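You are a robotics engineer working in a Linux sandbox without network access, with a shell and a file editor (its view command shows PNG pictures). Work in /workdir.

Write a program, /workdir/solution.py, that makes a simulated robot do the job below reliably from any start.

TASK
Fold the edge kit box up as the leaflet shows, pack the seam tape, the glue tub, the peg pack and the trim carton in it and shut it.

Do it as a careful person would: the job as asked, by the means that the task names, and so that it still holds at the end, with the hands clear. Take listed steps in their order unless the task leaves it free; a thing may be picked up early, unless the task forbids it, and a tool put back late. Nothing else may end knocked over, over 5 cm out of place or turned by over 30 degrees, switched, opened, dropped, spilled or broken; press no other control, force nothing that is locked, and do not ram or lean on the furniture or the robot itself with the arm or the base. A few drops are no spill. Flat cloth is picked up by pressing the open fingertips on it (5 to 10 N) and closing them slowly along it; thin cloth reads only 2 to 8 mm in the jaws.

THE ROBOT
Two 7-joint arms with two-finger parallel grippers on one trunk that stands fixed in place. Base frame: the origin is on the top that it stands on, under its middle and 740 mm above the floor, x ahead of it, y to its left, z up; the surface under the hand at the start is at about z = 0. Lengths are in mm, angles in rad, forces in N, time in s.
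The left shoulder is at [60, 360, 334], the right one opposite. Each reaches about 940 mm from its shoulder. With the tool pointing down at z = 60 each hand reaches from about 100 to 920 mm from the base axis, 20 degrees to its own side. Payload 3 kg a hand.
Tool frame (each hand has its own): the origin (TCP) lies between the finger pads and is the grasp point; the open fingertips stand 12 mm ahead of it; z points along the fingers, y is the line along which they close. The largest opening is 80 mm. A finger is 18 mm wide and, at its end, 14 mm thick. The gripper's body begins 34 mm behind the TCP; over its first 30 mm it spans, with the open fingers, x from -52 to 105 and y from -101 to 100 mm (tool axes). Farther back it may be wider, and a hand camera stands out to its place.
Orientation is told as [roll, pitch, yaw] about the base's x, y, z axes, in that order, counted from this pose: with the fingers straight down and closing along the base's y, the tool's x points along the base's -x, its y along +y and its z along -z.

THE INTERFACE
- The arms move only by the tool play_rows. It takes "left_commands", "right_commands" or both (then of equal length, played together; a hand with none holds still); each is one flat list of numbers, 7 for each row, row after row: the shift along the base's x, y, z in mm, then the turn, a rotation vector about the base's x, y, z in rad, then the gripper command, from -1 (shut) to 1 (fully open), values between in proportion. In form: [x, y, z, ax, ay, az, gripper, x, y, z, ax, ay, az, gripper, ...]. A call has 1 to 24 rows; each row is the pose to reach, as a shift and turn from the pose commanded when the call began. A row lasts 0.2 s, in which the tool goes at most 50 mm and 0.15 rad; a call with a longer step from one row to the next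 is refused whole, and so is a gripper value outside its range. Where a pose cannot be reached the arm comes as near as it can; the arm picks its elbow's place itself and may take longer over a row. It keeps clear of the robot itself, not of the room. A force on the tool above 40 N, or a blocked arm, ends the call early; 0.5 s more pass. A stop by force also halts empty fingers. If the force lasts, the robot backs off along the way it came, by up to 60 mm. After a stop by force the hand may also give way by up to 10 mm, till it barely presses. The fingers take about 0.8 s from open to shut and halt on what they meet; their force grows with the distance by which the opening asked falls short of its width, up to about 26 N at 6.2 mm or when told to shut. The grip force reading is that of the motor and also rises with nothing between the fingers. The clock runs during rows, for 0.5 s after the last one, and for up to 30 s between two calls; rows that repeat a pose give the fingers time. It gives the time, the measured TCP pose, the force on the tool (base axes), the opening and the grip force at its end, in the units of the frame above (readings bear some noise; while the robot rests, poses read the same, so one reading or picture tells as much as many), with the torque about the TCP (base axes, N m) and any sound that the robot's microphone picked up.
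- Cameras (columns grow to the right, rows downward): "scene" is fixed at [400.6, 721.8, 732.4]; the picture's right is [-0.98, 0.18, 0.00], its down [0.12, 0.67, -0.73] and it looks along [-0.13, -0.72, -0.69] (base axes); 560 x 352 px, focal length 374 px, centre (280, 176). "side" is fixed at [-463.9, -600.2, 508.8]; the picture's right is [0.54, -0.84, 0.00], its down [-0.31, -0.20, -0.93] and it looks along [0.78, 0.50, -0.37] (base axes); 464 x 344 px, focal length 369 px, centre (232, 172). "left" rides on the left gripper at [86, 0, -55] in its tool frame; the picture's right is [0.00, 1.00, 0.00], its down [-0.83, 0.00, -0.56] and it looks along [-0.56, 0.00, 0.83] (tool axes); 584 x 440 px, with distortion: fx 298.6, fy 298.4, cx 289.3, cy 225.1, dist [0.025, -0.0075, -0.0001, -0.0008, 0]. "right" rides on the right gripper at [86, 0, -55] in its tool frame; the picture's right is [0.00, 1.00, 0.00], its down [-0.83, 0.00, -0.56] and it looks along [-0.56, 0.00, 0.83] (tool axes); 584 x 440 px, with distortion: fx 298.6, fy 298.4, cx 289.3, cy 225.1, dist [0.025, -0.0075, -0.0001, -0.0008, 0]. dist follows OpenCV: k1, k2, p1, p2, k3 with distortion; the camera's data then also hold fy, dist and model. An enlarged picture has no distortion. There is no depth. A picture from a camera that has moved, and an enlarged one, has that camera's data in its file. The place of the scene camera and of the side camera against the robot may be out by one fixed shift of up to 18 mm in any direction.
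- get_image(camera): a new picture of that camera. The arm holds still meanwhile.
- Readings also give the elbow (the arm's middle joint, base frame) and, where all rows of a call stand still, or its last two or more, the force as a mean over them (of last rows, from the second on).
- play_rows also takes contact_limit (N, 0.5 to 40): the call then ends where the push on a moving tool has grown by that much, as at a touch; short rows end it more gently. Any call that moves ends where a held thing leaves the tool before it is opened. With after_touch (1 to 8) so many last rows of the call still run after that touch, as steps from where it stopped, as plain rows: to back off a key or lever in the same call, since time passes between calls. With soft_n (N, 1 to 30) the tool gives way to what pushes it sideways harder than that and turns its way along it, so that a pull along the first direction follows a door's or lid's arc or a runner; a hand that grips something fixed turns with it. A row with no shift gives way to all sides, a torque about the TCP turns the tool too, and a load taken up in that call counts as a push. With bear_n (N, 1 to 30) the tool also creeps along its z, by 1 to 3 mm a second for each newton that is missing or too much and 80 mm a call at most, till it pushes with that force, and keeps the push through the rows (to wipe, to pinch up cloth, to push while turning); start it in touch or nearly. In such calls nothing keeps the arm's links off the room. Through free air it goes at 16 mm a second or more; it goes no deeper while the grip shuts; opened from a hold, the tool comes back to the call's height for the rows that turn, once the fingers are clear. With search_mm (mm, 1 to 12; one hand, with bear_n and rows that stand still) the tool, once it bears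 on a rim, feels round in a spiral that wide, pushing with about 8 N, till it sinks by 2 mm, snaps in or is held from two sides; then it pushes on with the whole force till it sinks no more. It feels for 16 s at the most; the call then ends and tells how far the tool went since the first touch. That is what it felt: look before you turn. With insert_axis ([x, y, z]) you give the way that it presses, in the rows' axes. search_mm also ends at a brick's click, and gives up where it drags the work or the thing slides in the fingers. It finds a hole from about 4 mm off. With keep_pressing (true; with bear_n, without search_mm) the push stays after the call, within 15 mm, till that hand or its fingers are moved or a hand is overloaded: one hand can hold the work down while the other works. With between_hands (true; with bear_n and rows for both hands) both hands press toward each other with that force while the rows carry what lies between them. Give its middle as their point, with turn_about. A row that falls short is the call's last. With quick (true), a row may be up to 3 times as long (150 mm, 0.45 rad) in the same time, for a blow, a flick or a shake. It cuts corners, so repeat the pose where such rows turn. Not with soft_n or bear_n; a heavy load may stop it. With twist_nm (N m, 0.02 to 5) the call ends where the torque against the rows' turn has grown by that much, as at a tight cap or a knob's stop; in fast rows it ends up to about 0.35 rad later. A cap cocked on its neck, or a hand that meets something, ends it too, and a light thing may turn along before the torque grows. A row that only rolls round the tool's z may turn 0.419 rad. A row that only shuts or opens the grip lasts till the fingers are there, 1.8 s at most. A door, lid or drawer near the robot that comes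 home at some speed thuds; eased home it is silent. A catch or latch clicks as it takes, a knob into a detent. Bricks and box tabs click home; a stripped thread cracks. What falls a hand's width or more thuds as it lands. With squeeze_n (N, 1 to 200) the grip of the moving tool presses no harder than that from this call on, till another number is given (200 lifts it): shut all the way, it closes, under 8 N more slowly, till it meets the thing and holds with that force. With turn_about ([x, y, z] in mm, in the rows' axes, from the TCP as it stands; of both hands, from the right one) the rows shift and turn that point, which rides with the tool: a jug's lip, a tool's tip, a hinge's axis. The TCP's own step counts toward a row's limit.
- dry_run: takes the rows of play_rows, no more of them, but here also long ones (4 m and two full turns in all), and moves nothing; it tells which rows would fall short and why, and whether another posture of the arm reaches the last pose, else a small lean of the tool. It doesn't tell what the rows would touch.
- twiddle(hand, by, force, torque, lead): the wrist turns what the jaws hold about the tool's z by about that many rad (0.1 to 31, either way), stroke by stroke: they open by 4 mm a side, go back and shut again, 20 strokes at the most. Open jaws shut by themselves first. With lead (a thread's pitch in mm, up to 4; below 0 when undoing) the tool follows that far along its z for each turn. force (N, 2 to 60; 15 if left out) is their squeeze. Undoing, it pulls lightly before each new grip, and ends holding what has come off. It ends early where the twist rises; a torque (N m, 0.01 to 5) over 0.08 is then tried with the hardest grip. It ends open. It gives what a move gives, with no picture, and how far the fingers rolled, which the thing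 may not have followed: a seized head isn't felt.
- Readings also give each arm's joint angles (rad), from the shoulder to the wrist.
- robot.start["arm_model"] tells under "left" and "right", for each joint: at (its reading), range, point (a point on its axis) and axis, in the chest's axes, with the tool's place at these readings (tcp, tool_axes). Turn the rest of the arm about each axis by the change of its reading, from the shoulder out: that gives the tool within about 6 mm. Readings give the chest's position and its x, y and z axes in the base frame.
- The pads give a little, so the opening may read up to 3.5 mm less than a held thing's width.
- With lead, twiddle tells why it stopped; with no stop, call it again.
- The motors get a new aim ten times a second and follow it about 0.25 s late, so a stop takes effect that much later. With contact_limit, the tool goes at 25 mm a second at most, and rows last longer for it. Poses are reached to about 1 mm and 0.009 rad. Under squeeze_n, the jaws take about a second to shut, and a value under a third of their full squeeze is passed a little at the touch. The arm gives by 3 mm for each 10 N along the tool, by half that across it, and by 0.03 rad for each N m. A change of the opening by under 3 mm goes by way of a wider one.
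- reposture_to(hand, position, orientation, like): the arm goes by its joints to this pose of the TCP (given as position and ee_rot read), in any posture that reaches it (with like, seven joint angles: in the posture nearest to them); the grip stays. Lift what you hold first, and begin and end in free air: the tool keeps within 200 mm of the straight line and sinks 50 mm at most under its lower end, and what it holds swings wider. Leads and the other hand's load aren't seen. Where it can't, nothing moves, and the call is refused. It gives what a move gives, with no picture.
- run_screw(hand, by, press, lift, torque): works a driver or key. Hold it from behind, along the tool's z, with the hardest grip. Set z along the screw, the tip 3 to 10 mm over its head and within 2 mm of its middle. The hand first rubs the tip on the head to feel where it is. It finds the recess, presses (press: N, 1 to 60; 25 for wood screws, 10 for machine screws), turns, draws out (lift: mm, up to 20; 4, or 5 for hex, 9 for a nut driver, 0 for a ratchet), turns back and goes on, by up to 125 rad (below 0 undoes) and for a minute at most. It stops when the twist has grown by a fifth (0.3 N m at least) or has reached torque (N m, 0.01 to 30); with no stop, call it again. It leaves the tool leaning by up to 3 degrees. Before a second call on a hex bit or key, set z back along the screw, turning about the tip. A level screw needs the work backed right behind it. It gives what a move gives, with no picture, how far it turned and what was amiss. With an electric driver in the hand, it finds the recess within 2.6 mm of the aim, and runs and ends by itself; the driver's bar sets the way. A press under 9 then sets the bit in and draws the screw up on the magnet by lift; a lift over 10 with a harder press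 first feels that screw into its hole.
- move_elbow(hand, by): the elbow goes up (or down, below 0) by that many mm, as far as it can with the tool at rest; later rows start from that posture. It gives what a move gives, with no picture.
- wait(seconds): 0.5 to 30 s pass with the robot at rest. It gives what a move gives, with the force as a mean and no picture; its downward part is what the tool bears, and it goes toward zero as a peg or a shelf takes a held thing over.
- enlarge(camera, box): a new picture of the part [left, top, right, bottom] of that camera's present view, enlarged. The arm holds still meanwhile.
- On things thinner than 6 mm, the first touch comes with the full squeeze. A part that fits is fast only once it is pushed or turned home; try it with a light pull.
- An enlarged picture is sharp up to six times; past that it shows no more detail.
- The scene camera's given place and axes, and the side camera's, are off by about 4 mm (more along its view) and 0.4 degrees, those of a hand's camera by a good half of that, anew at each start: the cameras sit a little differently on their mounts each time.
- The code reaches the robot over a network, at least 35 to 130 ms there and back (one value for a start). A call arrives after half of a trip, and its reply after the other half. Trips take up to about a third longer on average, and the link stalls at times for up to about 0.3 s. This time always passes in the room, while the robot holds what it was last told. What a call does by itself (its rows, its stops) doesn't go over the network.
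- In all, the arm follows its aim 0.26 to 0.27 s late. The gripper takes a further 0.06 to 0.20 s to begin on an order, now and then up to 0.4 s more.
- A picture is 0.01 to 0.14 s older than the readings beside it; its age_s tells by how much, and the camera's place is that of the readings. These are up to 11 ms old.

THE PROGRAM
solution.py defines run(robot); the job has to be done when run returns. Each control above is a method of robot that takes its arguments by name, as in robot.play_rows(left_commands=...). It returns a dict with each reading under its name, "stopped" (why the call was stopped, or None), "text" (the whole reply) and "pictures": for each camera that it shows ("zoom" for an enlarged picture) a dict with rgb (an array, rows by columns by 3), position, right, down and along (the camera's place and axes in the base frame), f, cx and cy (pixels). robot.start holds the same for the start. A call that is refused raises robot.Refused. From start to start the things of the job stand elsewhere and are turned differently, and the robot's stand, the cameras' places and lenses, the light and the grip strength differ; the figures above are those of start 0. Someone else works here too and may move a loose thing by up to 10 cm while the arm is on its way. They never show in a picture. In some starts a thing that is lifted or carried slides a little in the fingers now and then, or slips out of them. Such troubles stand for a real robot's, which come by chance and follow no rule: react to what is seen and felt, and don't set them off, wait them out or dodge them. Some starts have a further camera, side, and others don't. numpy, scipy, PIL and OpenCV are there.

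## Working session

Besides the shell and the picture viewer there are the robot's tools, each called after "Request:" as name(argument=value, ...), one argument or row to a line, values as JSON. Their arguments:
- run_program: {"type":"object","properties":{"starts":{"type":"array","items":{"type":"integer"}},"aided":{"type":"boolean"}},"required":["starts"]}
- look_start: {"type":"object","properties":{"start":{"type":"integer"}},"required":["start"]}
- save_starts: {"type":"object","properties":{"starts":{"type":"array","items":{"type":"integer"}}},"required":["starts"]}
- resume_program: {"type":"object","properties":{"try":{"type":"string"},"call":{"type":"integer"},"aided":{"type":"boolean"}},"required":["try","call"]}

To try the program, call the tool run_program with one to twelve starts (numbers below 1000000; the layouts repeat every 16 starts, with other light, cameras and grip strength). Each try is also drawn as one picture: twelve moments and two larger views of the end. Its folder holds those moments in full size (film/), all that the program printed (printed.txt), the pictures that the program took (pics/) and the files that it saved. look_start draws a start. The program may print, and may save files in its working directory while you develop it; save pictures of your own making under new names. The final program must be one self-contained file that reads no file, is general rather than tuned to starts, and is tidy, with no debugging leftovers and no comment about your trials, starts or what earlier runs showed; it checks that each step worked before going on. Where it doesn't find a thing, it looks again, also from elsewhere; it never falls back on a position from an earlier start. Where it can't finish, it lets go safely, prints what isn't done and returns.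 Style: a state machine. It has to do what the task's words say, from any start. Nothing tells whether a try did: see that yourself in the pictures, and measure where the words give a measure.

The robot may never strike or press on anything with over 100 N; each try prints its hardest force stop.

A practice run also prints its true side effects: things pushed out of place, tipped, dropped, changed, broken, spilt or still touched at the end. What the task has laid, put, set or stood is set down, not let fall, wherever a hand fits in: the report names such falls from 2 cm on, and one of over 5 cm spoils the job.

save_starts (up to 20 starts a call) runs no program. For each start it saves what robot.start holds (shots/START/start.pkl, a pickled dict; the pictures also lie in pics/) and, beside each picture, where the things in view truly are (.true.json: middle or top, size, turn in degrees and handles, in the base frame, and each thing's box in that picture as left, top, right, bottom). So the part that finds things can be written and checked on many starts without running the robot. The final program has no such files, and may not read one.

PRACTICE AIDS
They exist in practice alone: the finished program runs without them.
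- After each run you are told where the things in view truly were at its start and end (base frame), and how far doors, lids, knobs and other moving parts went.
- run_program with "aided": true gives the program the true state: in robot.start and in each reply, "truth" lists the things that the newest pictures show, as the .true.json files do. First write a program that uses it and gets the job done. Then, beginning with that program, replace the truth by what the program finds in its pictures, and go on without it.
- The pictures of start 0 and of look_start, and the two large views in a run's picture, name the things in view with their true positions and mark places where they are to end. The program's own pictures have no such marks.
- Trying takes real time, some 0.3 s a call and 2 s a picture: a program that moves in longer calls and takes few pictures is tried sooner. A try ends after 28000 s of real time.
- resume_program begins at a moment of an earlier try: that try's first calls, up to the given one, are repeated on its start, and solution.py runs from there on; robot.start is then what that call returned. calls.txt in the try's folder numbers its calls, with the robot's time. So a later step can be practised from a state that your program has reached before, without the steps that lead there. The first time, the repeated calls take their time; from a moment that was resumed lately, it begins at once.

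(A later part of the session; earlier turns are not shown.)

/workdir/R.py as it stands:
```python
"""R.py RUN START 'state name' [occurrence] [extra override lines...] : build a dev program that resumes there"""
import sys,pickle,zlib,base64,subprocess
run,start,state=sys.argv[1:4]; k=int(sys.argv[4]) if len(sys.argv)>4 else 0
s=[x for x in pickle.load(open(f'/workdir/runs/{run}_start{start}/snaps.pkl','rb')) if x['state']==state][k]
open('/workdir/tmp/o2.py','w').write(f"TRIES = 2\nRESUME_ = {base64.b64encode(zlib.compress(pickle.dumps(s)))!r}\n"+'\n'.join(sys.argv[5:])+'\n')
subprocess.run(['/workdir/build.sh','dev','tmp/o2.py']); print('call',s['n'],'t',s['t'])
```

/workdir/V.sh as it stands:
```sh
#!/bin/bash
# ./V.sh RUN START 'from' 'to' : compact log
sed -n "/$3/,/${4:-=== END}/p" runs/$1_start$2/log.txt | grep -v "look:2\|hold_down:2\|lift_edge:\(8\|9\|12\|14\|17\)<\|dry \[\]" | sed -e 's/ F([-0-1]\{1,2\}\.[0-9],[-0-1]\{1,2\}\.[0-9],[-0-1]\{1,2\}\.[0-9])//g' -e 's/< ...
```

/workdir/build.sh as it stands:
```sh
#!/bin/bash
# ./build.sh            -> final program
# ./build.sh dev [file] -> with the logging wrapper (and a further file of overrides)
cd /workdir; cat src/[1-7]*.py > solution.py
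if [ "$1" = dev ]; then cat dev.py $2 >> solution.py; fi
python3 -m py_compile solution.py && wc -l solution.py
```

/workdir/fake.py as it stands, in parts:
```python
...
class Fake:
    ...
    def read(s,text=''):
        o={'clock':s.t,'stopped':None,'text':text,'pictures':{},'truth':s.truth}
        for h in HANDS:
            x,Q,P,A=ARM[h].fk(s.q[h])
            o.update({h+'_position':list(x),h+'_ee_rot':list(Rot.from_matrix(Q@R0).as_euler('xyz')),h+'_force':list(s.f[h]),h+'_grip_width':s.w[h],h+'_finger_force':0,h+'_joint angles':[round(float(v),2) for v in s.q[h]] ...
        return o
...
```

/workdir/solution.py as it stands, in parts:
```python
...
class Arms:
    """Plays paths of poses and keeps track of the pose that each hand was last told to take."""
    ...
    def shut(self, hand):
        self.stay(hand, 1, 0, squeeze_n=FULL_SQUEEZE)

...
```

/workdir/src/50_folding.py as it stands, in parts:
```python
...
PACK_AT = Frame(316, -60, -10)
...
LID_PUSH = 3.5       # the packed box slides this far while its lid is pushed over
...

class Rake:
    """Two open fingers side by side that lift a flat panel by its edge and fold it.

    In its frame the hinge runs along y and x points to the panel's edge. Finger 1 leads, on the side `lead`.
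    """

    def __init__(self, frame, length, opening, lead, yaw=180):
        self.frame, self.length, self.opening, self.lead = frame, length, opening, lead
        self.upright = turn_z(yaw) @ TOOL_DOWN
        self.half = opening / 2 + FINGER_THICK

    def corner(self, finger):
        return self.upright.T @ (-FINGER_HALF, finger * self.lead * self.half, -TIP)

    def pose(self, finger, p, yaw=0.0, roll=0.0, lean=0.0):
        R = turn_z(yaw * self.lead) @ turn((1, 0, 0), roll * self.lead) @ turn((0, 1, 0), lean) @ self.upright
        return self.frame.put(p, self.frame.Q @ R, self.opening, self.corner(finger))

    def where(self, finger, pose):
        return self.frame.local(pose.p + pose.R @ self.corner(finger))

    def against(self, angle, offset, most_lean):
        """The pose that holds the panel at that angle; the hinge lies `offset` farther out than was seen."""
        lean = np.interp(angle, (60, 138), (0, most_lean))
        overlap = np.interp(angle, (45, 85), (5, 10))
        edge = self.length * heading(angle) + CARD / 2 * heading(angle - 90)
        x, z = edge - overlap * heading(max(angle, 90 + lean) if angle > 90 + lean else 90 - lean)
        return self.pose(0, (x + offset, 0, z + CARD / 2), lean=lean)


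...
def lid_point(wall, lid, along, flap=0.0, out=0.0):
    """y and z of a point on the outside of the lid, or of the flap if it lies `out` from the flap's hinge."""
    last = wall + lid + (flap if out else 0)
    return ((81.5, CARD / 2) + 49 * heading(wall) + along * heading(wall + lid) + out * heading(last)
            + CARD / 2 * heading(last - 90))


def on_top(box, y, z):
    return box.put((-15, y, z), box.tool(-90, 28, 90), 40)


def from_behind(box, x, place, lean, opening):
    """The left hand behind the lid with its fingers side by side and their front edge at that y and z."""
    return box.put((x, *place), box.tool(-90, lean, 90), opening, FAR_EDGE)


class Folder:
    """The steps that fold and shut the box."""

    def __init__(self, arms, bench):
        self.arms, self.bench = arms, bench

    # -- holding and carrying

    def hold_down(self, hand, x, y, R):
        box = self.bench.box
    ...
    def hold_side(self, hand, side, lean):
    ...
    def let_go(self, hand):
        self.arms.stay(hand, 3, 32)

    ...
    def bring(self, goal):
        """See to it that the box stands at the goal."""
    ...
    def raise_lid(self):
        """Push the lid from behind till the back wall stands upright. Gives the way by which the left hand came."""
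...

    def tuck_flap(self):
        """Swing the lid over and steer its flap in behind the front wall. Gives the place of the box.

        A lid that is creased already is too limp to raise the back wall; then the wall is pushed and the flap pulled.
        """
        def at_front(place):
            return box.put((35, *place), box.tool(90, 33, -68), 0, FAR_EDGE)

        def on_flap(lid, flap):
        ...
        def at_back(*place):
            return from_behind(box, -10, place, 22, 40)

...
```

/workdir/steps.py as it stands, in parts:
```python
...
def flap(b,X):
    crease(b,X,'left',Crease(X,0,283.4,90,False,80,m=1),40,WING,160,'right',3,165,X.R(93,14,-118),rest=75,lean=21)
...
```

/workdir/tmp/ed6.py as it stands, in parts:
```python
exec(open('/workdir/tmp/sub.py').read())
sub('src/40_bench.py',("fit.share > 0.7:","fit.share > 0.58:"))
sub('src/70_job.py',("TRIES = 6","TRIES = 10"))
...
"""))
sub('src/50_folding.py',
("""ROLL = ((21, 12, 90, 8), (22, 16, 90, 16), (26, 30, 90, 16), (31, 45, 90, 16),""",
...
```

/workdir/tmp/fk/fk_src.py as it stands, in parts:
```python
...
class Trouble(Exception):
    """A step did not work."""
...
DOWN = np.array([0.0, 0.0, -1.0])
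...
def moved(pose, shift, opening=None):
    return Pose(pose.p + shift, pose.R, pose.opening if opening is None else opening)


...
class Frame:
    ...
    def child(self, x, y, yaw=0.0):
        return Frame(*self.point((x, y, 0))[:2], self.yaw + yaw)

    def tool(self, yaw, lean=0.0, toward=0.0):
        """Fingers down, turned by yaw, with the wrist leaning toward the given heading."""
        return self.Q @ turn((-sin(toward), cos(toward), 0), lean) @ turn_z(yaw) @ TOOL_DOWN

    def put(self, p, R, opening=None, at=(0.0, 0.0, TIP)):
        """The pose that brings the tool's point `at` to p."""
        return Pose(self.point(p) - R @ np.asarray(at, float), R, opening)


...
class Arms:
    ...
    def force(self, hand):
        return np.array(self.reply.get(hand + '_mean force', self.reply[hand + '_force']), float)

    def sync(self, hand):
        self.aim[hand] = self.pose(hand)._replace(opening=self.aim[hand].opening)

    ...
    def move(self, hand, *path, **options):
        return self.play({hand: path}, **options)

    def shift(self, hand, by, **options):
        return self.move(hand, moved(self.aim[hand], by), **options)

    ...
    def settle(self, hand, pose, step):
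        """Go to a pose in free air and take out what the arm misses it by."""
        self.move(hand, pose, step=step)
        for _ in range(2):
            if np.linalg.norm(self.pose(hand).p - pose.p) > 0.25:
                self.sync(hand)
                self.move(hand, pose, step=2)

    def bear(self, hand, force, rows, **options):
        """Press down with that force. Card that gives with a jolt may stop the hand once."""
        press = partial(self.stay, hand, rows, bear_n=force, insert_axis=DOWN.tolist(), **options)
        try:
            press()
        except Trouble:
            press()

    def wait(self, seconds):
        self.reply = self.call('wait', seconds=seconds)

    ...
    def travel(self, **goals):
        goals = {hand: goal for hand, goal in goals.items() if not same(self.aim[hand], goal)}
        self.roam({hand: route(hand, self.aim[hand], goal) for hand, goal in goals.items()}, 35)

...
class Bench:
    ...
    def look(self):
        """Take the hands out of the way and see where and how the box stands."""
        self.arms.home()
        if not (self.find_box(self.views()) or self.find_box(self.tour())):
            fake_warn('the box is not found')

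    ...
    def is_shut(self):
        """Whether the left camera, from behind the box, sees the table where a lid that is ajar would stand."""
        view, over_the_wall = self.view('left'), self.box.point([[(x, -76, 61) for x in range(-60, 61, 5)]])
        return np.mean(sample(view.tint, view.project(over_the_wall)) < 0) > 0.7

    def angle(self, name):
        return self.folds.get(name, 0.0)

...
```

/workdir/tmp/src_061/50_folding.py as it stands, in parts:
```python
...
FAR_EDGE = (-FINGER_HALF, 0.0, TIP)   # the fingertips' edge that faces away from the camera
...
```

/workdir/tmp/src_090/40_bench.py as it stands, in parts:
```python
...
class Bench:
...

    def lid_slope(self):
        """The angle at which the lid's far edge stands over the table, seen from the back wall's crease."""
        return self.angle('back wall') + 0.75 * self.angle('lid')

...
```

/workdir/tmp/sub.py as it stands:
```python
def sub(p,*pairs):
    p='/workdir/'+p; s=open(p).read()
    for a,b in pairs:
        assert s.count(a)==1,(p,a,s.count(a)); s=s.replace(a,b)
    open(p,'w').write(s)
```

```bash
cd /workdir && python3 - <<'E'
s=open('src/50_folding.py').read()
i=s.index('    def tuck_flap(self):')
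s=s[:i]+'''    def swing_lid(self, box):
        """Push the lid over from behind till a finger of the right hand holds it by the flap. Gives the box's place.

        A lid that is creased already is limp, and raises the back wall only if it is pushed near its hinge.
        """
        def on_lid(*stage):
            return from_behind(box, -15, lid_point(*stage, 34 if limp else 94), 24, 50)

        arms, (wall, lid, flap) = self.arms, map(self.bench.angle, ('back wall', 'lid', 'flap'))
        limp = lid > 25
        if limp:
            self.hold_side('right', 'right', 27)
            arms.travel(left=moved(on_lid(wall, lid), box.Q @ (0, 50, 70)))
            arms.move('left', moved(on_lid(wall, lid), 25 * box.Q[:, 1]), step=20)
            arms.move('left', on_lid(wall, lid), on_lid(max(wall, 65), 49), on_lid(max(wall, 75), 54), step=6)
        else:
            self.raise_lid()
            arms.move('left', on_lid(90, 37), step=8)
        self.let_go('right')
        arms.move('right', box.put((86.5, -70, 72), box.tool(90, 28, -90)), at_front(box, -125, 110), step=20)
        stages = ((83, 60), (90, 66)) if limp else ((90, 48), (90, 58), (90, 66))
        arms.move('left', *[on_lid(*stage) for stage in stages], step=3 if limp else 7)
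        box = box.child(0, -LID_PUSH)
        arms.move('right', moved(on_flap(box, 67, flap + 4), box.Q @ (0, -8, 14)), step=20)
        arms.move('right', on_flap(box, 67, flap + 4), step=4)
        arms.move('left', moved(arms.aim['left'], box.Q @ (0, 10, 20)), at_back(box, 95, 90), step=20)
        return box

    def tuck_flap(self):
        """Steer the flap in behind the front wall while the left hand backs the box. Gives the box's place."""
        arms, box = self.arms, self.bring(PACK_AT)
        if self.lid_angle() < 150:
            box, stages = self.swing_lid(box), TUCK
        else:
            arms.travel(left=at_back(box, 100, 110), right=at_front(box, -125, 110))
            arms.move('right', at_front(box, -90, 78), step=20)
            stages = TUCK[-2:]
        arms.move('left', at_back(box, 92, 36), step=20)
        arms.move('left', at_back(box, 83.5, 36), step=4)
        self.bench.hoped = {'back wall': 87.0, 'lid': 79.0, 'flap': 89.0}
        arms.move('right', *[on_flap(box, *stage) for stage in stages], step=2.5, contact_limit=10)
        arms.bear('right', 10, 4, keep_pressing=True)
        arms.move('left', at_back(box, 100, 36), at_back(box, 100, 100), on_top(box, 18, 96), step=20)
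        self.press_lid(on_top(box, 12, 72), on_top(box, 11, 66))
        arms.sync('right')
        arms.move('right', *[moved(arms.aim['right'], box.Q @ by) for by in ((0, -3, 6), (0, -50, 40))], step=6)
        return box

    def lid_angle(self):
        return self.bench.angle('back wall') + self.bench.angle('lid')

    def press_lid(self, *path):
        if self.arms.move('left', *path, step=3, contact_limit=15):
            raise Trouble('the lid does not go down')

    def shut_lid(self):
        """The flap has to spring against the front wall before the lid goes down, or it lands on what is packed."""
        arms, bench, box = self.arms, self.bench, self.bench.box
        if self.lid_angle() < 172:
            box = self.tuck_flap()
        else:
            arms.travel(left=on_top(box, 11, 100))
            self.press_lid(on_top(box, 11, 66))
        arms.settle('left', on_top(box, 11, 66), step=10)
        bench.hoped = {'back wall': 88.0, 'lid': 92.0, 'flap': 87.0}
        arms.move('left', on_top(box, 9, 55), step=2)
        arms.wait(3)
        blocked = arms.force('left')[2] > 6
        arms.shift('left', -15 * DOWN, step=2)
        bench.look()
        if blocked or bench.angle('lid') < 80 or not bench.is_shut():
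            raise Trouble('the lid does not stay shut')

'''
open('src/50_folding.py','w').write(s)
exec(open('/workdir/tmp/sub.py').read())
sub('src/50_folding.py',
('''class Folder:
''','''def at_back(box, y, z):
    return from_behind(box, -10, (y, z), 22, 40)


def at_front(box, y, z):
    return box.put((35, y, z), box.tool(90, 33, -68), 0, FAR_EDGE)


def on_flap(box, lid, flap):
    return at_front(box, *lid_point(90, lid, 153, flap, 24))


class Folder:
'''),
('''

class Rake:''','''
# The stages of tucking the flap in: the angles of the lid and of the flap.
TUCK = ((69, 68), (70, 80), (70, 92), (70, 105), (74, 104), (77, 101))


class Rake:'''))
E
sed -n 225,290p dev.py; cat tmp/show.py | head -20
```

```text
    b.bare = np.unpackbits(np.frombuffer(s['bare'], np.uint8))[:TABLE.shape[0] * TABLE.shape[1]].reshape(TABLE.shape).copy()
    b.leaflet, b.wall, b.tours = Frame(*s['leaflet']), s['wall'], s['tours']
    b.seats = {h: np.array(v) for h, v in s['seats'].items()}
    p.packed = {I[n] for n in s["packed"]}
    b.casts = s.get('casts', b.casts)
    D_['known'].update(s['known'])
    D_['n'] += s['n']
    PATCH_(job)


class Quit_(Exception):
    pass


def run(robot):
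    if RESUME_:
        robot.start = {**robot.start, **robot.wait(seconds=0.5)}
        D_['n'] += 1
    job = D_['job'] = Job(robot)
    remember_(robot.start)
    if RESUME_:
        restore_(job, pickle.loads(zlib.decompress(base64.b64decode(RESUME_))))
    snaps = []

    def wrapped(name, state):
        def step_():
            if name == STOP_AT_:
                raise Quit_
            snaps.append(snapshot_(job))
            pickle.dump(snaps, open('snaps.pkl', 'wb'))
            log(f'=== {name} | call {D_["n"]} t{D_["t"]:.0f} real {time.time() - D_["t0"]:.0f}')
            try:
                state()
            except Trouble as e:
                log(f'*** TROUBLE in {name}: {e}')
                raise
            if name == 'find everything':
                compare_(job.bench, 'survey')
                log('  leaflet', fr_(job.bench.leaflet), 'wall', job.bench.wall, *[f'{i.name}{fr_(f)}' for i, f in job.bench.places.items()])
        return step_

    job.states = {name: wrapped(name, state) for name, state in job.states.items()}
    plain_recover = job.recover

    def recover_():
        try:
            plain_recover()
        except Trouble as e:
            log(f'*** TROUBLE in recovery: {e}')
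            raise

    job.recover = recover_
    try:
        job.run()
    except Quit_:
        pass
    except Exception:
        log('*** CRASH', traceback.format_exc())
        print(traceback.format_exc()[-600:])
    log(f'=== END state={job.state} call {D_["n"]} t{D_["t"]:.0f} real {time.time() - D_["t0"]:.0f}')
import sys
exec(open('/workdir/tmp/lib.py').read())
d='runs/'+sys.argv[1]; fm=file_map(d)
fs=[fm[int(n)] for n in sys.argv[2:]]; print(fs)
ims=[cv2.imread(f) for f in fs]
while len(ims)%3 and len(ims)>3: ims.append(ims[0]*0)
rows=[np.hstack(ims[i:i+3]) for i in range(0,len(ims),3)]
cv2.imwrite('/workdir/tmp/m.png',np.vstack(rows))
```

```bash
cd /workdir && cat > tmp/p1.py <<'E'
F_ = dict(done=set())
def once_(tag):
    if tag in FORCE_ and tag not in F_['done']:
        F_['done'].add(tag); return True
plain_bear_ = Arms.bear
def bear_(self, hand, force, rows, **o):
    plain_bear_(self, hand, force, rows, **o)
    if force == 10 and o.get('keep_pressing') and once_('bear'):
        raise Trouble('FORCED')
Arms.bear = bear_
plain_swing_ = Folder.swing_lid
def swing_(self, box):
    box = plain_swing_(self, box)
    if once_('swing'):
        raise Trouble('FORCED')
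    return box
Folder.swing_lid = swing_
E
python3 R.py 091 242 'shut the lid' 0 "$(cat tmp/p1.py)" "TRIES = 4" "FORCE_ = ('swing', 'bear')"; awk 'length>120 {print FILENAME": "FNR": "length}' src/*; cp solution.py tmp/keep.py; ./build.sh dev tmp/o1.py; timeout 500 python3 fake2.py 2 2>&1 | tail -5; cp tmp/keep.py solution.py
```

```text
2259 solution.py
call 614 t 1210.6
2239 solution.py
   reach -40  @ look:2<fold_front_ear:6 |turn in the left front ear
   feet -3 left[30, 0] @ lift_edge:18<crease:8 |crease the left wing
   leaflet -17 right @ carry:1<bring:21 |crease the right wing
   leaflet -17 right @ let_go:1<bring:22 |crease the right wing
   leaflet -11 right @ look:2<bring:23 |crease the right wing
```

Request:
resume_program(
  try="091_start242",
  call=614,
  aided=true,
)

```text
start 242: the program ran to its end; ended at 1378 s after 85 calls; force stops 0; side effects: none; picture: runs/092_start242/film.png
truly, at the start (base frame, mm): edge kit box middle [215.0, 113.0, 2.0], turned -25.0 degrees; seam tape middle [340.0, -171.0, 10.0], turned -112.0 degrees; edge kit box inside top [215.0, 114.0, 3.0], turned -25.0 degrees; glue tub middle [84.0, -198.0, 12.0], turned -74.0 degrees; peg pack middle [410.0, -301.0, 11.0], turned -171.0 degrees; trim carton middle [230.0, -270.0, 10.0], turned -180.0 degrees; box leaflet middle [577.0, 42.0, 133.0], turned -88.0 degrees; fabric bolt middle [464.0, -480.0, 20.0], turned -89.0 degrees; edge kit box right back ear middle [359.0, 163.0, 2.0], turned to 0.0 degrees (shut 90.0, open 0.0); edge kit box right side middle [316.0, 67.0, 2.0], turned to 0.0 degrees (shut 90.0, open 0.0); edge kit box right lid wing middle [394.0, 262.0, 2.0], turned to 0.0 degrees (shut 90.0, open 0.0)
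truly, at the end (base frame, mm): edge kit box middle [314.0, -67.0, 2.0], turned -9.0 degrees; seam tape middle [370.0, -29.0, 13.0], turned -128.0 degrees; edge kit box inside top [315.0, -65.0, 3.0], turned -9.0 degrees; glue tub middle [299.0, -15.0, 15.0], turned -82.0 degrees; peg pack middle [263.0, -80.0, 14.0], turned -98.0 degrees; trim carton middle [330.0, -93.0, 13.0], turned -99.0 degrees; edge kit box wall top middle [302.0, -145.0, 51.0], turned to 90.1 degrees (shut 90.0, open 0.0); edge kit box front wall middle [302.0, -148.0, 26.0], turned to 89.4 degrees (shut 90.0, open 0.0); edge kit box inner wall middle [303.0, -141.0, 26.0], turned to 89.1 degrees (shut 90.0, open 0.0); edge kit box lid flap middle [304.0, -136.0, 26.0], turned to 85.4 degrees (shut 90.0, open 0.0); edge kit box lid middle [315.0, -60.0, 48.0], turned to 94.3 degrees (shut 90.0, open 0.0); edge kit box right front ear middle [359.0, -153.0, 26.0], turned to 89.6 degrees (shut 90.0, open 0.0); edge kit box left front ear middle [246.0, -136.0, 25.0], turned to 89.6 degrees (shut 90.0, open 0.0); edge kit box right lid wing middle [396.0, -75.0, 29.0], turned to 89.5 degrees (shut 90.0, open 0.0); edge kit box right side middle [400.0, -80.0, 26.0], turned to 89.6 degrees (shut 90.0, open 0.0); edge kit box left lid wing middle [234.0, -50.0, 29.0], turned to 90.5 degrees (shut 90.0, open 0.0)
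truly, parts that move: edge kit box right back ear turns from 90 (shut) to 0 (open) degrees: 0 at the start, -34 to 161.3 on the way, 89.6 at the end; edge kit box right side turns from 90 (shut) to 0 (open) degrees: 0 at the start, 0 to 148.2 on the way, 89.6 at the end; edge kit box right lid wing turns from 90 (shut) to 0 (open) degrees: 0 at the start, 0 to 155.2 on the way, 89.5 at the end; edge kit box back wall turns from 90 (shut) to 0 (open) degrees: -0 at the start, -0.4 to 90.5 on the way, 87.5 at the end; edge kit box lid turns from 90 (shut) to 0 (open) degrees: 0 at the start, -1.7 to 94.3 on the way, 94.3 at the end; edge kit box right front ear turns from 90 (shut) to 0 (open) degrees: -0 at the start, -34.1 to 141.5 on the way, 89.6 at the end; edge kit box lid flap turns from 90 (shut) to 0 (open) degrees: 0 at the start, 0 to 106.8 on the way, 85.4 at the end; edge kit box left back ear turns from 90 (shut) to 0 (open) degrees: 0 at the start, -30.3 to 157.1 on the way, 89.5 at the end
Could not shut the lid: FORCED.
Could not shut the lid: FORCED.
The box is folded, packed and shut.
```

```bash
cd /workdir && W=170 ./V.sh 092 242 '=== shut the lid' | grep -v "reposture\|tour\|survey\|hold_side\|let_go" | cut -c1-150
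```

```text
=== shut the lid | call 615 real 1120
619 raise_lid:16   L(-21,252,225) w59.5 |  (316,-58,-9)
620 raise_lid:17   L(-21,242,135) w59.5 |  (316,-58,-9)
621 raise_lid:18   L(-8,46,144) w59.4 | LID=24 (316,-58,-9)
622 swing_lid:17   L(-13,33,124) w50.0 | LID=36 BW=90 (316,-58,-9)
624 swing_lid:19   R(36,-132,105) w0.1 |  (316,-58,-9)
625 swing_lid:21   L(-13,6,87) w49.9 | LID=65 (315,-61,-9)
626 swing_lid:23   R(35,-95,105) w0.1 |  (315,-61,-9)
627 swing_lid:24   R(34,-87,92) w0.1 | FL=71 (315,-60,-9)
628 swing_lid:25   L(-7,100,87) w39.9 |  (315,-60,-9)
*** TROUBLE in shut the lid: FORCED
  FIT ok 0.1s (316,-61,-9) n241 0.95 err(0,-0,0) BW=49/55 LID=36/37
=== shut the lid | call 634 real 1173
638 swing_lid:12   L(-13,174,139) w49.6 |  (315,-61,-9)
639 swing_lid:13   L(-13,151,68) w49.6 |  (315,-61,-9)
640 swing_lid:14   L(-14,82,72) w49.6 | LID=46 BW=79 (315,-61,-8)
642 swing_lid:19   R(33,-131,104) w0.0 |  (315,-62,-9)
643 swing_lid:21   L(-14,62,63) F(0,1,2) w49.7 | BW=90 LID=61 (314,-64,-9)
644 swing_lid:23   L(-14,62,63) F(-0,-0,2) w49.7 R(34,-94,104) w0.0 |  (314,-64,-9)
645 swing_lid:24   R(34,-85,91) w0.0 | FL=79 LID=63 (314,-64,-9)
646 swing_lid:25   L(-9,102,86) w39.5 |  (314,-64,-9)
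647 tuck_flap:9   L(-9,99,32) w39.5 |  (314,-64,-9)
648 tuck_flap:10   L(-9,91,32) F(-0,2,-0) w39.6 R(33,-85,91) w0.0 | FL=80 (315,-64,-9)
649 tuck_flap:12   R(33,-76,57) F(-0,-1,4) w0.0 | FL=103 LID=74 (314,-65,-8)
650 tuck_flap:13   L(-8,91,32) w39.6 R(33,-76,57) F(-1,-1,8) w0.0 |  (314,-65,-8)
*** TROUBLE in shut the lid: FORCED
  FIT ok 0.2s (314,-56,-7) n234 0.95 err(0,-0,0) BW=49/60 LID=45/43
=== shut the lid | call 658 real 1232
662 carry:1   R(86,-44,24) w2.4 |  (315,-60,-9)
  FIT ok 0.1s (315,-61,-9) n239 0.94 err(1,-0,0) BW=49/50 LID=45/43
671 swing_lid:12   L(-16,169,138) w49.5 |  (316,-61,-9)
672 swing_lid:13   L(-15,145,69) w49.5 |  (316,-61,-9)
673 swing_lid:14   L(-15,81,73) w49.5 | LID=52 BW=76 (316,-61,-9)
675 swing_lid:19   R(34,-133,104) w0.0 |  (316,-61,-9)
676 swing_lid:21   L(-15,59,62) w49.3 | BW=90 LID=66 (315,-62,-9)
677 swing_lid:23   L(-15,60,62) w49.3 R(34,-97,104) w0.0 |  (315,-62,-9)
678 swing_lid:24   R(34,-89,90) w0.0 | FL=67 LID=67 (315,-62,-9)
679 swing_lid:25   L(-9,100,86) w39.6 |  (315,-62,-9)
680 tuck_flap:9   L(-9,98,32) w39.6 |  (315,-62,-9)
681 tuck_flap:10   L(-8,92,32) w39.6 R(34,-86,90) w0.0 | FL=73 LID=67 (314,-65,-8)
682 tuck_flap:12   L(-8,94,32) F(-0,2,-0) w39.6 R(34,-76,57) F(-0,-1,5) w0.0 | BW=86 FL=98 LID=78 (314,-67,-8)
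683 tuck_flap:13   L(-8,94,32) w39.6 R(34,-76,57) F(-1,0,8) w0.0 |  (314,-67,-8)
684 tuck_flap:14   L(-14,20,96) w39.6 R(34,-75,56) w0.0 |  (314,-67,-8)
685 press_lid:1   L(-14,14,68) F(-0,-0,6) w39.6 R(34,-76,56) w0.0 | LID=82 (314,-67,-8)
686 tuck_flap:17   L(-14,13,66) F(0,-1,2) w39.6 R(33,-126,94) w0.0 | LID=84 FL=92 (314,-67,-8)
687 shut_lid:8   L(-14,13,66) F(0,-1,3) w39.6 |  (314,-67,-8)
688 shut_lid:8   L(-14,13,66) F(0,-0,3) w39.6 |  (314,-67,-8)
689 shut_lid:8   L(-15,13,65) F(-0,0,2) w39.6 |  (314,-67,-8)
690 shut_lid:10   L(-15,11,54) w39.6 | LID=94 FL=86 (314,-67,-8)
691 shut_lid:11 wait  |  (314,-67,-8)
692 shut_lid:13   L(-13,11,68) w39.6 |  (314,-67,-8)
  FIT ok 0.2s (315,-68,-8) n238 0.97 err(1,-0,-0) BW=111/88 LID=106/94
=== END state=None call 699 real 1332
```

```bash
cd /workdir && python3 R.py 091 242 'shut the lid' 0 "$(cat tmp/p1.py)" "TRIES = 4" "FORCE_ = ('bear',)"
```

```text
2259 solution.py
call 614 t 1210.6
```

Request:
resume_program(
  try="091_start242",
  call=614,
  aided=true,
)

```text
start 242: the program ran to its end; ended at 1300 s after 46 calls; force stops 0; side effects: none; picture: runs/093_start242/film.png
truly, at the start (base frame, mm): edge kit box middle [215.0, 113.0, 2.0], turned -25.0 degrees; seam tape middle [340.0, -171.0, 10.0], turned -112.0 degrees; edge kit box inside top [215.0, 114.0, 3.0], turned -25.0 degrees; glue tub middle [84.0, -198.0, 12.0], turned -74.0 degrees; peg pack middle [410.0, -301.0, 11.0], turned -171.0 degrees; trim carton middle [230.0, -270.0, 10.0], turned -180.0 degrees; box leaflet middle [577.0, 42.0, 133.0], turned -88.0 degrees; fabric bolt middle [464.0, -480.0, 20.0], turned -89.0 degrees; edge kit box right back ear middle [359.0, 163.0, 2.0], turned to 0.0 degrees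 (shut 90.0, open 0.0); edge kit box right side middle [316.0, 67.0, 2.0], turned to 0.0 degrees (shut 90.0, open 0.0); edge kit box right lid wing middle [394.0, 262.0, 2.0], turned to 0.0 degrees (shut 90.0, open 0.0)
truly, at the end (base frame, mm): edge kit box middle [314.0, -63.0, 2.0], turned -8.0 degrees; seam tape middle [369.0, -25.0, 13.0], turned -128.0 degrees; edge kit box inside top [314.0, -61.0, 3.0], turned -8.0 degrees; glue tub middle [298.0, -11.0, 15.0], turned -82.0 degrees; peg pack middle [262.0, -76.0, 14.0], turned -98.0 degrees; trim carton middle [329.0, -89.0, 13.0], turned -98.0 degrees; edge kit box wall top middle [302.0, -141.0, 51.0], turned to 90.1 degrees (shut 90.0, open 0.0); edge kit box front wall middle [302.0, -144.0, 26.0], turned to 89.4 degrees (shut 90.0, open 0.0); edge kit box inner wall middle [303.0, -137.0, 26.0], turned to 89.1 degrees (shut 90.0, open 0.0); edge kit box lid flap middle [304.0, -132.0, 26.0], turned to 85.5 degrees (shut 90.0, open 0.0); edge kit box lid middle [315.0, -56.0, 48.0], turned to 94.2 degrees (shut 90.0, open 0.0); edge kit box right lid wing middle [396.0, -70.0, 29.0], turned to 89.5 degrees (shut 90.0, open 0.0); edge kit box right side middle [400.0, -75.0, 26.0], turned to 89.5 degrees (shut 90.0, open 0.0); edge kit box left lid wing middle [233.0, -46.0, 29.0], turned to 90.5 degrees (shut 90.0, open 0.0); edge kit box left side middle [229.0, -50.0, 26.0], turned to 91.4 degrees (shut 90.0, open 0.0); edge kit box back wall middle [326.0, 19.0, 26.0], turned to 87.5 degrees (shut 90.0, open 0.0)
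truly, parts that move: edge kit box right back ear turns from 90 (shut) to 0 (open) degrees: 0 at the start, 0 to 92.4 on the way, 89.4 at the end; edge kit box right side turns from 90 (shut) to 0 (open) degrees: 0 at the start, 0 to 89.6 on the way, 89.5 at the end; edge kit box right lid wing turns from 90 (shut) to 0 (open) degrees: 0 at the start, 0 to 89.6 on the way, 89.5 at the end; edge kit box lid flap turns from 90 (shut) to 0 (open) degrees: 61.3 at the start, 61 to 100.1 on the way, 85.5 at the end; edge kit box left lid wing turns from 90 (shut) to 0 (open) degrees: 91 at the start, 90.5 to 91 on the way, 90.5 at the end; edge kit box lid turns from 90 (shut) to 0 (open) degrees: 9.4 at the start, 9.4 to 94.2 on the way, 94.2 at the end; edge kit box wall top turns from 90 (shut) to 0 (open) degrees: 90.1 at the start, 90.1 to 90.1 on the way, 90.1 at the end; edge kit box front wall turns from 90 (shut) to 0 (open) degrees: 89.4 at the start, 89.4 to 89.4 on the way, 89.4 at the end
Could not shut the lid: FORCED.
The box is folded, packed and shut.
```

```bash
cd /workdir && W=170 ./V.sh 093 242 'tuck_flap:12' | grep -v "reposture\|tour\|survey\|hold_side\|let_go" | cut -c1-150
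```

```text
631 tuck_flap:12   L(-8,92,32) w40.0 R(34,-77,57) w0.2 | BW=89 FL=100 LID=77 (314,-63,-9)
632 tuck_flap:13   L(-8,92,32) F(-0,2,-0) w40.0 R(35,-77,56) F(-0,-1,8) w0.2 |  (314,-63,-9)
*** TROUBLE in shut the lid: FORCED
  FIT ok 0.1s (315,-61,-8) n214 0.97 err(0,-0,0) BW=86/86 LID=80/80
=== shut the lid | call 639 real 61
640 tuck_flap:6   L(-9,107,106) w39.6 R(34,-132,105) w0.0 |  (314,-60,-8)
641 tuck_flap:7   R(34,-96,73) w0.0 |  (314,-60,-8)
642 tuck_flap:9   L(-9,98,32) w39.6 |  (314,-60,-8)
643 tuck_flap:10   L(-9,93,33) w39.6 |  (314,-62,-8)
644 tuck_flap:12   L(-8,93,32) F(-0,3,-0) w39.6 R(34,-76,57) F(1,-2,0) w0.0 | FL=96 LID=83 (313,-61,-8)
645 tuck_flap:13   L(-8,93,32) F(-0,2,-0) w39.6 R(34,-76,57) F(-0,-2,7) w0.0 |  (314,-62,-8)
646 tuck_flap:14   L(-14,19,95) w39.6 R(34,-76,56) F(-0,-2,10) w0.0 |  (314,-62,-8)
647 press_lid:1   L(-13,13,67) F(-0,2,5) w39.8 R(34,-76,56) F(-0,-2,9) w0.0 |  (314,-61,-8)
648 tuck_flap:17   L(-13,12,66) F(0,-0,2) w40.0 R(33,-125,93) w0.0 | LID=84 FL=92 (314,-61,-8)
649 shut_lid:8   L(-13,12,66) F(-0,-0,2) w40.0 |  (314,-61,-8)
650 shut_lid:8   L(-13,12,65) F(0,2,3) w40.0 |  (314,-61,-8)
651 shut_lid:8   L(-14,11,65) w40.0 |  (313,-62,-8)
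652 shut_lid:10   L(-15,9,54) F(0,0,2) w40.0 | LID=94 FL=86 (314,-62,-8)
653 shut_lid:11 wait  |  (314,-62,-8)
654 shut_lid:13   L(-15,9,69) w40.0 |  (314,-62,-8)
  FIT ok 0.1s (314,-63,-8) n225 0.98 err(1,-0,0) BW=100/88 LID=92/94
=== END state=None call 660 real 99
```

```bash
cd /workdir && for s in 247 248 251; do echo "# $s"; grep -n "SPOT\|TROUBLE\|grasp:3" runs/091_start$s/log.txt | grep -B3 -A3 "finger came" | sed -e 's/ z\[.*//' -e 's/<[a-z_]*:[0-9]*//g' | cut -c1-130; done; W=150 ./V.sh 091 249 '=== crease the back wall' '=== crease the flap' | grep "FIT\|TROUBLE\|===\|lay_lid\|tip_tray" | cut -c1-140 | head -50
```

```text
# 247
57:  SPOT trim carton 1.84 (211.0,-18.0,72.0) moved(-1.0,2.0) err(-1.0,-1.0) 0
59:62 t114 grasp:3   R(210.9,-18.4,20.5) F(-0.7,-1.1,1.4) w60.9 |   touch
60:63 t115 grasp:3   R(210.7,-18.5,20.5) F(-1.4,-0.3,1.4) w60.9 |   touch
61:*** TROUBLE in clear the table: a finger came down on something beside the trim carton
78:  SPOT trim carton 1.71 (162.0,31.0,80.0) moved(-2.0,-1.0) err(0.0,0.0) 0
80:90 t158 grasp:3   R(161.3,30.3,7.3) w61.0 |  
89:  SPOT trim carton 1.83 (566.0,-188.0,-90.0) moved(-2.0,0.0) err(-2.0,-1.0) 0
# 248
33:  SPOT seam tape 1.84 (356.0,-264.0,0.0) moved(0.0,0.0) err(0.0,1.0) 0
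35:38 t56 grasp:3   R(356.8,-263.5,19.1) F(-0.8,-0.2,2.3) w70.5 |   touch
36:39 t57 grasp:3   R(356.6,-263.5,19.1) F(-0.2,0.0,1.3) w70.5 |   touch
37:*** TROUBLE in clear the table: a finger came down on something beside the seam tape
54:  SPOT seam tape 1.82 (312.0,-296.0,0.0) moved(0.0,0.0) err(0.0,1.0) 0
56:66 t96 grasp:3   R(310.8,-296.7,7.5) w70.2 |  
64:  SPOT seam tape 1.80 (361.0,-278.0,0.0) moved(1.0,2.0) err(1.0,2.0) 0
# 251
499:  SPOT trim carton 1.83 (454.0,-273.0,-89.0) moved(0.0,0.0) err(-1.0,0.0) 1
501:507 t1034 grasp:3   R(455.5,-272.5,20.1) F(0.4,0.9,1.1) w61.1 |   touch
502:508 t1036 grasp:3   R(455.1,-272.5,20.2) F(-0.4,0.3,2.0) w61.1 |   touch
503:*** TROUBLE in pack the trim carton: a finger came down on something beside the trim carton
519:  SPOT trim carton 1.90 (511.0,-256.0,-90.0) moved(3.0,0.0) err(-1.0,-1.0) 1
521:534 t1074 grasp:3   R(510.7,-256.0,7.9) w60.9 |  
534:  SPOT trim carton 1.75 (330.4,-81.8,80.0) moved(1.0,2.0) err(0.4,1.2) 0
=== crease the back wall | call 289 real 573
297 tip_tray:6   L(30,243,4) F(-4,1,25) w0.1 R(66,-91,33) F(-0,-5,1) w0.1 |  (279,-193,-5)
298 tip_tray:6   L(28,238,4) F(-3,0,23) w0.1 R(66,-90,55) F(0,-5,1) w0.1 |  (279,-188,-6) tilt8
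299 tip_tray:6   L(24,229,4) F(-3,1,25) w0.1 R(67,-86,87) F(-0,-5,2) w0.1 | LID=5 (281,-178,-7) tilt19
300 tip_tray:6   L(12,206,4) F(-4,-0,25) w0.1 R(69,-78,125) F(-0,-4,3) w0.1 | LID=4 (286,-155,-9) tilt35
301 tip_tray:6   L(-7,171,4) F(-4,0,25) w0.1 R(71,-63,154) F(0,-3,4) w0.1 | LID=0 (294,-120,-16) tilt54
302 tip_tray:6   L(-38,124,4) F(-3,-0,24) w0.1 R(70,-40,170) F(-1,-2,4) w0.1 |  (308,-81,-28) tilt73
303 tip_tray:6   L(-65,64,4) F(-3,-2,25) w0.1 R(58,-13,169) F(-0,-1,7) w0.1 |  (328,-45,-49) tilt91
304 tip_tray:6   L(-37,123,4) F(-2,-0,25) w0.1 R(70,-39,169) F(-2,-1,8) w0.1 |  (308,-81,-28) tilt73
305 tip_tray:6   L(-7,170,4) F(-3,1,24) w0.1 R(71,-62,153) F(-0,-4,8) w0.1 |  (294,-120,-16) tilt54
306 tip_tray:6   L(13,205,4) F(-3,0,24) w0.1 R(69,-77,122) F(-0,-6,6) w0.1 |  (286,-154,-9) tilt36
*** TROUBLE in crease the back wall: FORCED
  FIT FAILED 0.6s (288,-159,-3) n79 0.23 err(6,-3,1) BW=9/-0 LID=-18/-0
  FIT FAILED 1.1s (285,-189,-3) n537 0.55 err(5,-33,1) BW=1/34 LID=-1/-0
*** TROUBLE in recovery: the box is not found
  FIT FAILED 0.6s (288,-158,-3) n73 0.21 err(5,-2,1) BW=9/34 LID=-18/-0
  FIT ok 0.3s (279,-188,-5) n632 0.62 err(-1,-33,-0) BW=2/34 LID=-2/-0
=== crease the back wall | call 343 real 678
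351 tip_tray:6   L(30,220,4) F(-2,1,26) w0.0 R(64,-128,37) F(0,-6,4) w0.0 |  (283,-163,-4) tilt31
*** TROUBLE in crease the back wall: the finger slipped off the front wall
  FIT ok 0.1s (280,-185,-4) n324 0.97 err(0,-2,-0) BW=29/31 LID=-1/-1
=== crease the back wall | call 357 real 700
  FIT ok 0.1s (278,-196,-6) n303 0.99 err(0,-2,-0) BW=28/29 LID=-0/-1
371 lay_lid_down:5   L(2,168,171) w0.0 |  (278,-194,-5)
372 lay_lid_down:6   L(2,198,6) w0.0 | LID=-2 BW=3 (278,-194,-5)
373 lay_lid_down:8 wait  |  (278,-194,-5)
374 lay_lid_down:9   L(1,166,82) w0.0 |  (278,-194,-5)
  FIT ok 0.1s (278,-196,-5) n314 1.00 err(0,-1,0) BW=4/4 LID=-3/-2
388 tip_tray:6   L(28,240,4) F(-4,0,25) w0.0 R(66,-91,35) F(0,-5,1) w0.1 | FW=90 (278,-192,-5) tilt4
389 tip_tray:6   L(27,235,4) F(-4,-0,24) w0.0 R(65,-91,57) F(0,-3,0) w0.1 |  (279,-186,-5) tilt12
390 tip_tray:6   L(21,221,4) F(-4,1,25) w0.0 R(66,-89,89) F(0,-3,2) w0.1 |  (282,-172,-7) tilt25
391 tip_tray:6   L(7,196,4) F(-3,0,24) w0.0 R(69,-81,126) F(-0,-4,2) w0.1 |  (287,-146,-10) tilt41
392 tip_tray:6   L(-16,158,4) F(-5,-0,25) w0.0 R(72,-66,155) F(0,-2,4) w0.1 |  (296,-111,-18) tilt59
393 tip_tray:6   L(-49,105,4) F(-4,-1,24) w0.0 R(72,-41,169) F(0,-1,4) w0.1 |  (312,-70,-34) tilt78
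394 tip_tray:6   L(-69,43,4) F(-2,-2,24) w0.0 R(58,-13,172) F(1,-2,9) w0.1 | LID=5 (333,-37,-56) tilt96
395 tip_tray:6   L(-48,106,4) F(-3,-0,24) w0.0 R(71,-40,168) F(-0,-1,8) w0.1 | LID=-0 FW=90 LFE=91 (312,-70,-33) tilt78
396 tip_tray:6   L(-16,158,4) F(-4,0,24) w0.0 R(72,-65,154) F(1,-3,8) w0.1 |  (296,-110,-18) tilt60
397 tip_tray:6   L(6,197,4) F(-3,0,24) w0.0 R(69,-80,124) F(-0,-5,6) w0.1 |  (287,-147,-11) tilt41
398 tip_tray:6   L(22,222,4) F(-4,1,24) w0.0 R(66,-88,87) F(1,-6,4) w0.1 |  (282,-172,-7) tilt24
399 tip_tray:6   L(27,235,4) F(-4,0,25) w0.0 R(65,-91,55) F(1,-9,2) w0.1 |  (280,-186,-5) tilt12
400 tip_tray:6   L(29,241,4) F(-4,1,25) w0.0 R(65,-91,32) F(3,-9,2) w0.1 |  (279,-192,-5) tilt4
  FIT ok 0.1s (278,-195,-5) n318 1.00 err(0,-1,0) BW=6/5 LID=-1/-1
=== crease the flap | call 407 real 800
```

```bash
cd /workdir && python3 - <<'E'
exec(open('/workdir/tmp/sub.py').read())
sub('src/50_folding.py',
('''    def swing_lid(self, box):
''','''    def swing_lid(self):
'''),
('''        arms, (wall, lid, flap) = self.arms, map(self.bench.angle, ('back wall', 'lid', 'flap'))
        limp = lid > 25
''','''        arms, box = self.arms, self.bring(PACK_AT)
        wall, lid, flap = map(self.bench.angle, ('back wall', 'lid', 'flap'))
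        limp = lid > 25
'''),
('''        """Steer the flap in behind the front wall while the left hand backs the box. Gives the box's place."""
        arms, box = self.arms, self.bring(PACK_AT)
        if self.lid_angle() < 150:
            box, stages = self.swing_lid(box), TUCK
        else:
            arms.travel(left=at_back(box, 100, 110), right=at_front(box, -125, 110))
            arms.move('right', at_front(box, -90, 78), step=20)
            stages = TUCK[-2:]
''','''        """Steer the flap in behind the front wall while the left hand backs the box. Gives the box's place."""
        arms, caught_at_the_rim = self.arms, self.lid_angle() > 150
        if caught_at_the_rim:
            box, stages = self.bench.box, TUCK[-2:]
            arms.travel(left=at_back(box, 100, 110), right=at_front(box, -125, 110))
            arms.move('right', at_front(box, -90, 78), step=20)
        else:
            box, stages = self.swing_lid(), TUCK
'''),
('''    def lid_angle(self):
        return self.bench.angle('back wall') + self.bench.angle('lid')

''',''),
('self.lid_angle() > 150','self.bench.lid_angle() > 150'),
('self.lid_angle() < 172','bench.lid_angle() < 172'))
sub('src/40_bench.py',
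('''    def lid_slope(self):''','''    def lid_angle(self):
        """How far the lid is turned from lying open on the table; at 180 it is shut."""
        return self.angle('back wall') + self.angle('lid')

    def lid_slope(self):'''))
E
./build.sh dev tmp/o1.py; timeout 500 python3 fake2.py 3 2>&1 | head -3; ./build.sh; awk 'length>120 {print FILENAME": "FNR": "length}' solution.py; python3 -m pyflakes solution.py 2>&1 | head; grep -n "open(\|pickle\|truth\|log(\|D_\[" solution.py | head; sed -n '/def swing_lid/,/^# -----/p' solution.py; rm -rf tmp/src_094; cp -r src tmp/src_094; cp solution.py tmp/solution_094.py
```

```text
2241 solution.py
## layout 3
   WARN the finger finds no front wall
   WARN the lid slopes at 30 degrees
1956 solution.py
python3.13: No module named pyflakes
    def swing_lid(self):
        """Push the lid over from behind till a finger of the right hand holds it by the flap. Gives the box's place.

        A lid that is creased already is limp, and raises the back wall only if it is pushed near its hinge.
        """
        def on_lid(*stage):
            return from_behind(box, -15, lid_point(*stage, 34 if limp else 94), 24, 50)

        arms, box = self.arms, self.bring(PACK_AT)
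        wall, lid, flap = map(self.bench.angle, ('back wall', 'lid', 'flap'))
        limp = lid > 25
        if limp:
            self.hold_side('right', 'right', 27)
            arms.travel(left=moved(on_lid(wall, lid), box.Q @ (0, 50, 70)))
            arms.move('left', moved(on_lid(wall, lid), 25 * box.Q[:, 1]), step=20)
            arms.move('left', on_lid(wall, lid), on_lid(max(wall, 65), 49), on_lid(max(wall, 75), 54), step=6)
        else:
            self.raise_lid()
            arms.move('left', on_lid(90, 37), step=8)
        self.let_go('right')
        arms.move('right', box.put((86.5, -70, 72), box.tool(90, 28, -90)), at_front(box, -125, 110), step=20)
        stages = ((83, 60), (90, 66)) if limp else ((90, 48), (90, 58), (90, 66))
        arms.move('left', *[on_lid(*stage) for stage in stages], step=3 if limp else 7)
        box = box.child(0, -LID_PUSH)
        arms.move('right', moved(on_flap(box, 67, flap + 4), box.Q @ (0, -8, 14)), step=20)
        arms.move('right', on_flap(box, 67, flap + 4), step=4)
        arms.move('left', moved(arms.aim['left'], box.Q @ (0, 10, 20)), at_back(box, 95, 90), step=20)
        return box

    def tuck_flap(self):
        """Steer the flap in behind the front wall while the left hand backs the box. Gives the box's place."""
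        arms, caught_at_the_rim = self.arms, self.bench.lid_angle() > 150
        if caught_at_the_rim:
            box, stages = self.bench.box, TUCK[-2:]
            arms.travel(left=at_back(box, 100, 110), right=at_front(box, -125, 110))
            arms.move('right', at_front(box, -90, 78), step=20)
        else:
            box, stages = self.swing_lid(), TUCK
        arms.move('left', at_back(box, 92, 36), step=20)
        arms.move('left', at_back(box, 83.5, 36), step=4)
        self.bench.hoped = {'back wall': 87.0, 'lid': 79.0, 'flap': 89.0}
        arms.move('right', *[on_flap(box, *stage) for stage in stages], step=2.5, contact_limit=10)
        arms.bear('right', 10, 4, keep_pressing=True)
        arms.move('left', at_back(box, 100, 36), at_back(box, 100, 100), on_top(box, 18, 96), step=20)
        self.press_lid(on_top(box, 12, 72), on_top(box, 11, 66))
        arms.sync('right')
        arms.move('right', *[moved(arms.aim['right'], box.Q @ by) for by in ((0, -3, 6), (0, -50, 40))], step=6)
        return box

    def press_lid(self, *path):
        if self.arms.move('left', *path, step=3, contact_limit=15):
            raise Trouble('the lid does not go down')

    def shut_lid(self):
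        """The flap has to spring against the front wall before the lid goes down, or it lands on what is packed."""
        arms, bench, box = self.arms, self.bench, self.bench.box
        if bench.lid_angle() < 172:
            box = self.tuck_flap()
        else:
            arms.travel(left=on_top(box, 11, 100))
            self.press_lid(on_top(box, 11, 66))
        arms.settle('left', on_top(box, 11, 66), step=10)
        bench.hoped = {'back wall': 88.0, 'lid': 92.0, 'flap': 87.0}
        arms.move('left', on_top(box, 9, 55), step=2)
        arms.wait(3)
        blocked = arms.force('left')[2] > 6
        arms.shift('left', -15 * DOWN, step=2)
        bench.look()
        if blocked or bench.angle('lid') < 80 or not bench.is_shut():
            raise Trouble('the lid does not stay shut')

# ---------------------------------------------------------------- handling the items
```

```bash
cd /workdir && python3 - <<'E'
exec(open('/workdir/tmp/sub.py').read())
sub('src/50_folding.py',
('''        self.bench.hoped = {'back wall': 87.0, 'lid': 79.0, 'flap': 89.0}
''','''        self.bench.hoped = AJAR
'''),
('''        bench.hoped = {'back wall': 88.0, 'lid': 92.0, 'flap': 87.0}
''','''        bench.hoped = SHUT
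'''),
('''            arms.travel(left=on_top(box, 11, 100))
''','''            bench.hoped = AJAR
            arms.travel(left=on_top(box, 11, 100))
'''),
('''TUCK = ((69, 68), (70, 80), (70, 92), (70, 105), (74, 104), (77, 101))
''','''TUCK = ((69, 68), (70, 80), (70, 92), (70, 105), (74, 104), (77, 101))
AJAR = {'back wall': 87.0, 'lid': 79.0, 'flap': 89.0}
SHUT = {'back wall': 88.0, 'lid': 92.0, 'flap': 87.0}
'''))
s=open('src/50_folding.py').read().rstrip('\n')+'\n\n\n'; open('src/50_folding.py','w').write(s)
E
./build.sh dev tmp/o1.py; timeout 500 python3 fake2.py 3 2>&1 | grep -v WARN | head -3; ./build.sh; awk 'length>120 {print FILENAME": "FNR": "length}' solution.py; grep -n -B3 "^# -----" solution.py | cut -c1-80 | head -40
python3 - <<'E'
import ast,re,builtins
src=open('/workdir/solution.py').read(); t=ast.parse(src)
names=set()
for n in ast.walk(t):
    if isinstance(n,(ast.FunctionDef,ast.ClassDef)): names.add(n.name)
for n in t.body:
    if isinstance(n,ast.Assign): names|={x.id for x in n.targets if isinstance(x,ast.Name)}
print('unused:',[n for n in names if len(re.findall(r'\b'+n+r'\b',src))<2])
for f in ast.walk(t):
    if isinstance(f,ast.FunctionDef):
        st={n.id for n in ast.walk(f) if isinstance(n,ast.Name) and isinstance(n.ctx,ast.Store)}|{a.arg for a in f.args.args}
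        ld={n.id for n in ast.walk(f) if isinstance(n,ast.Name) and isinstance(n.ctx,ast.Load)}
        u=st-ld-{'_','self'}
        if u: print(f.name,u)
E
rm -rf tmp/src_094; cp -r src tmp/src_094; cp solution.py tmp/solution_094.py
```

```text
2245 solution.py
## layout 3
The box is folded, packed and shut.
   t 1174 seam tape(370.3,-22.9,80.0) glue tub(300.7,-8.6,80.0) peg pack(263.1,-72.0,80.0) trim carton(329.7,-85.8,80.0)
1960 solution.py
23-    """An arm did not get to a pose."""
24-
25-
26:# ---------------------------------------------------------------- geometry
--
219-    return place.point([(x, y, 0) for x, y in item.outline()])
220-
221-
222:# ---------------------------------------------------------------- vision
--
483-    return Fit(*unpack(x), matched, matched / max(1, sum(len(s[3]) for s in 
484-
485-
486:# ---------------------------------------------------------------- motion
--
717-            self.sync(hand)
718-
719-
720:# ---------------------------------------------------------------- what the 
--
847-        return np.min(gaps)
848-
849-
850:# ---------------------------------------------------------------- folding
--
1406-            raise Trouble('the lid does not stay shut')
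1407-
1408-
1409:# ---------------------------------------------------------------- handling
--
1867-        self.bench.look()
1868-
1869-
1870:# ---------------------------------------------------------------- the stat
unused: []
```

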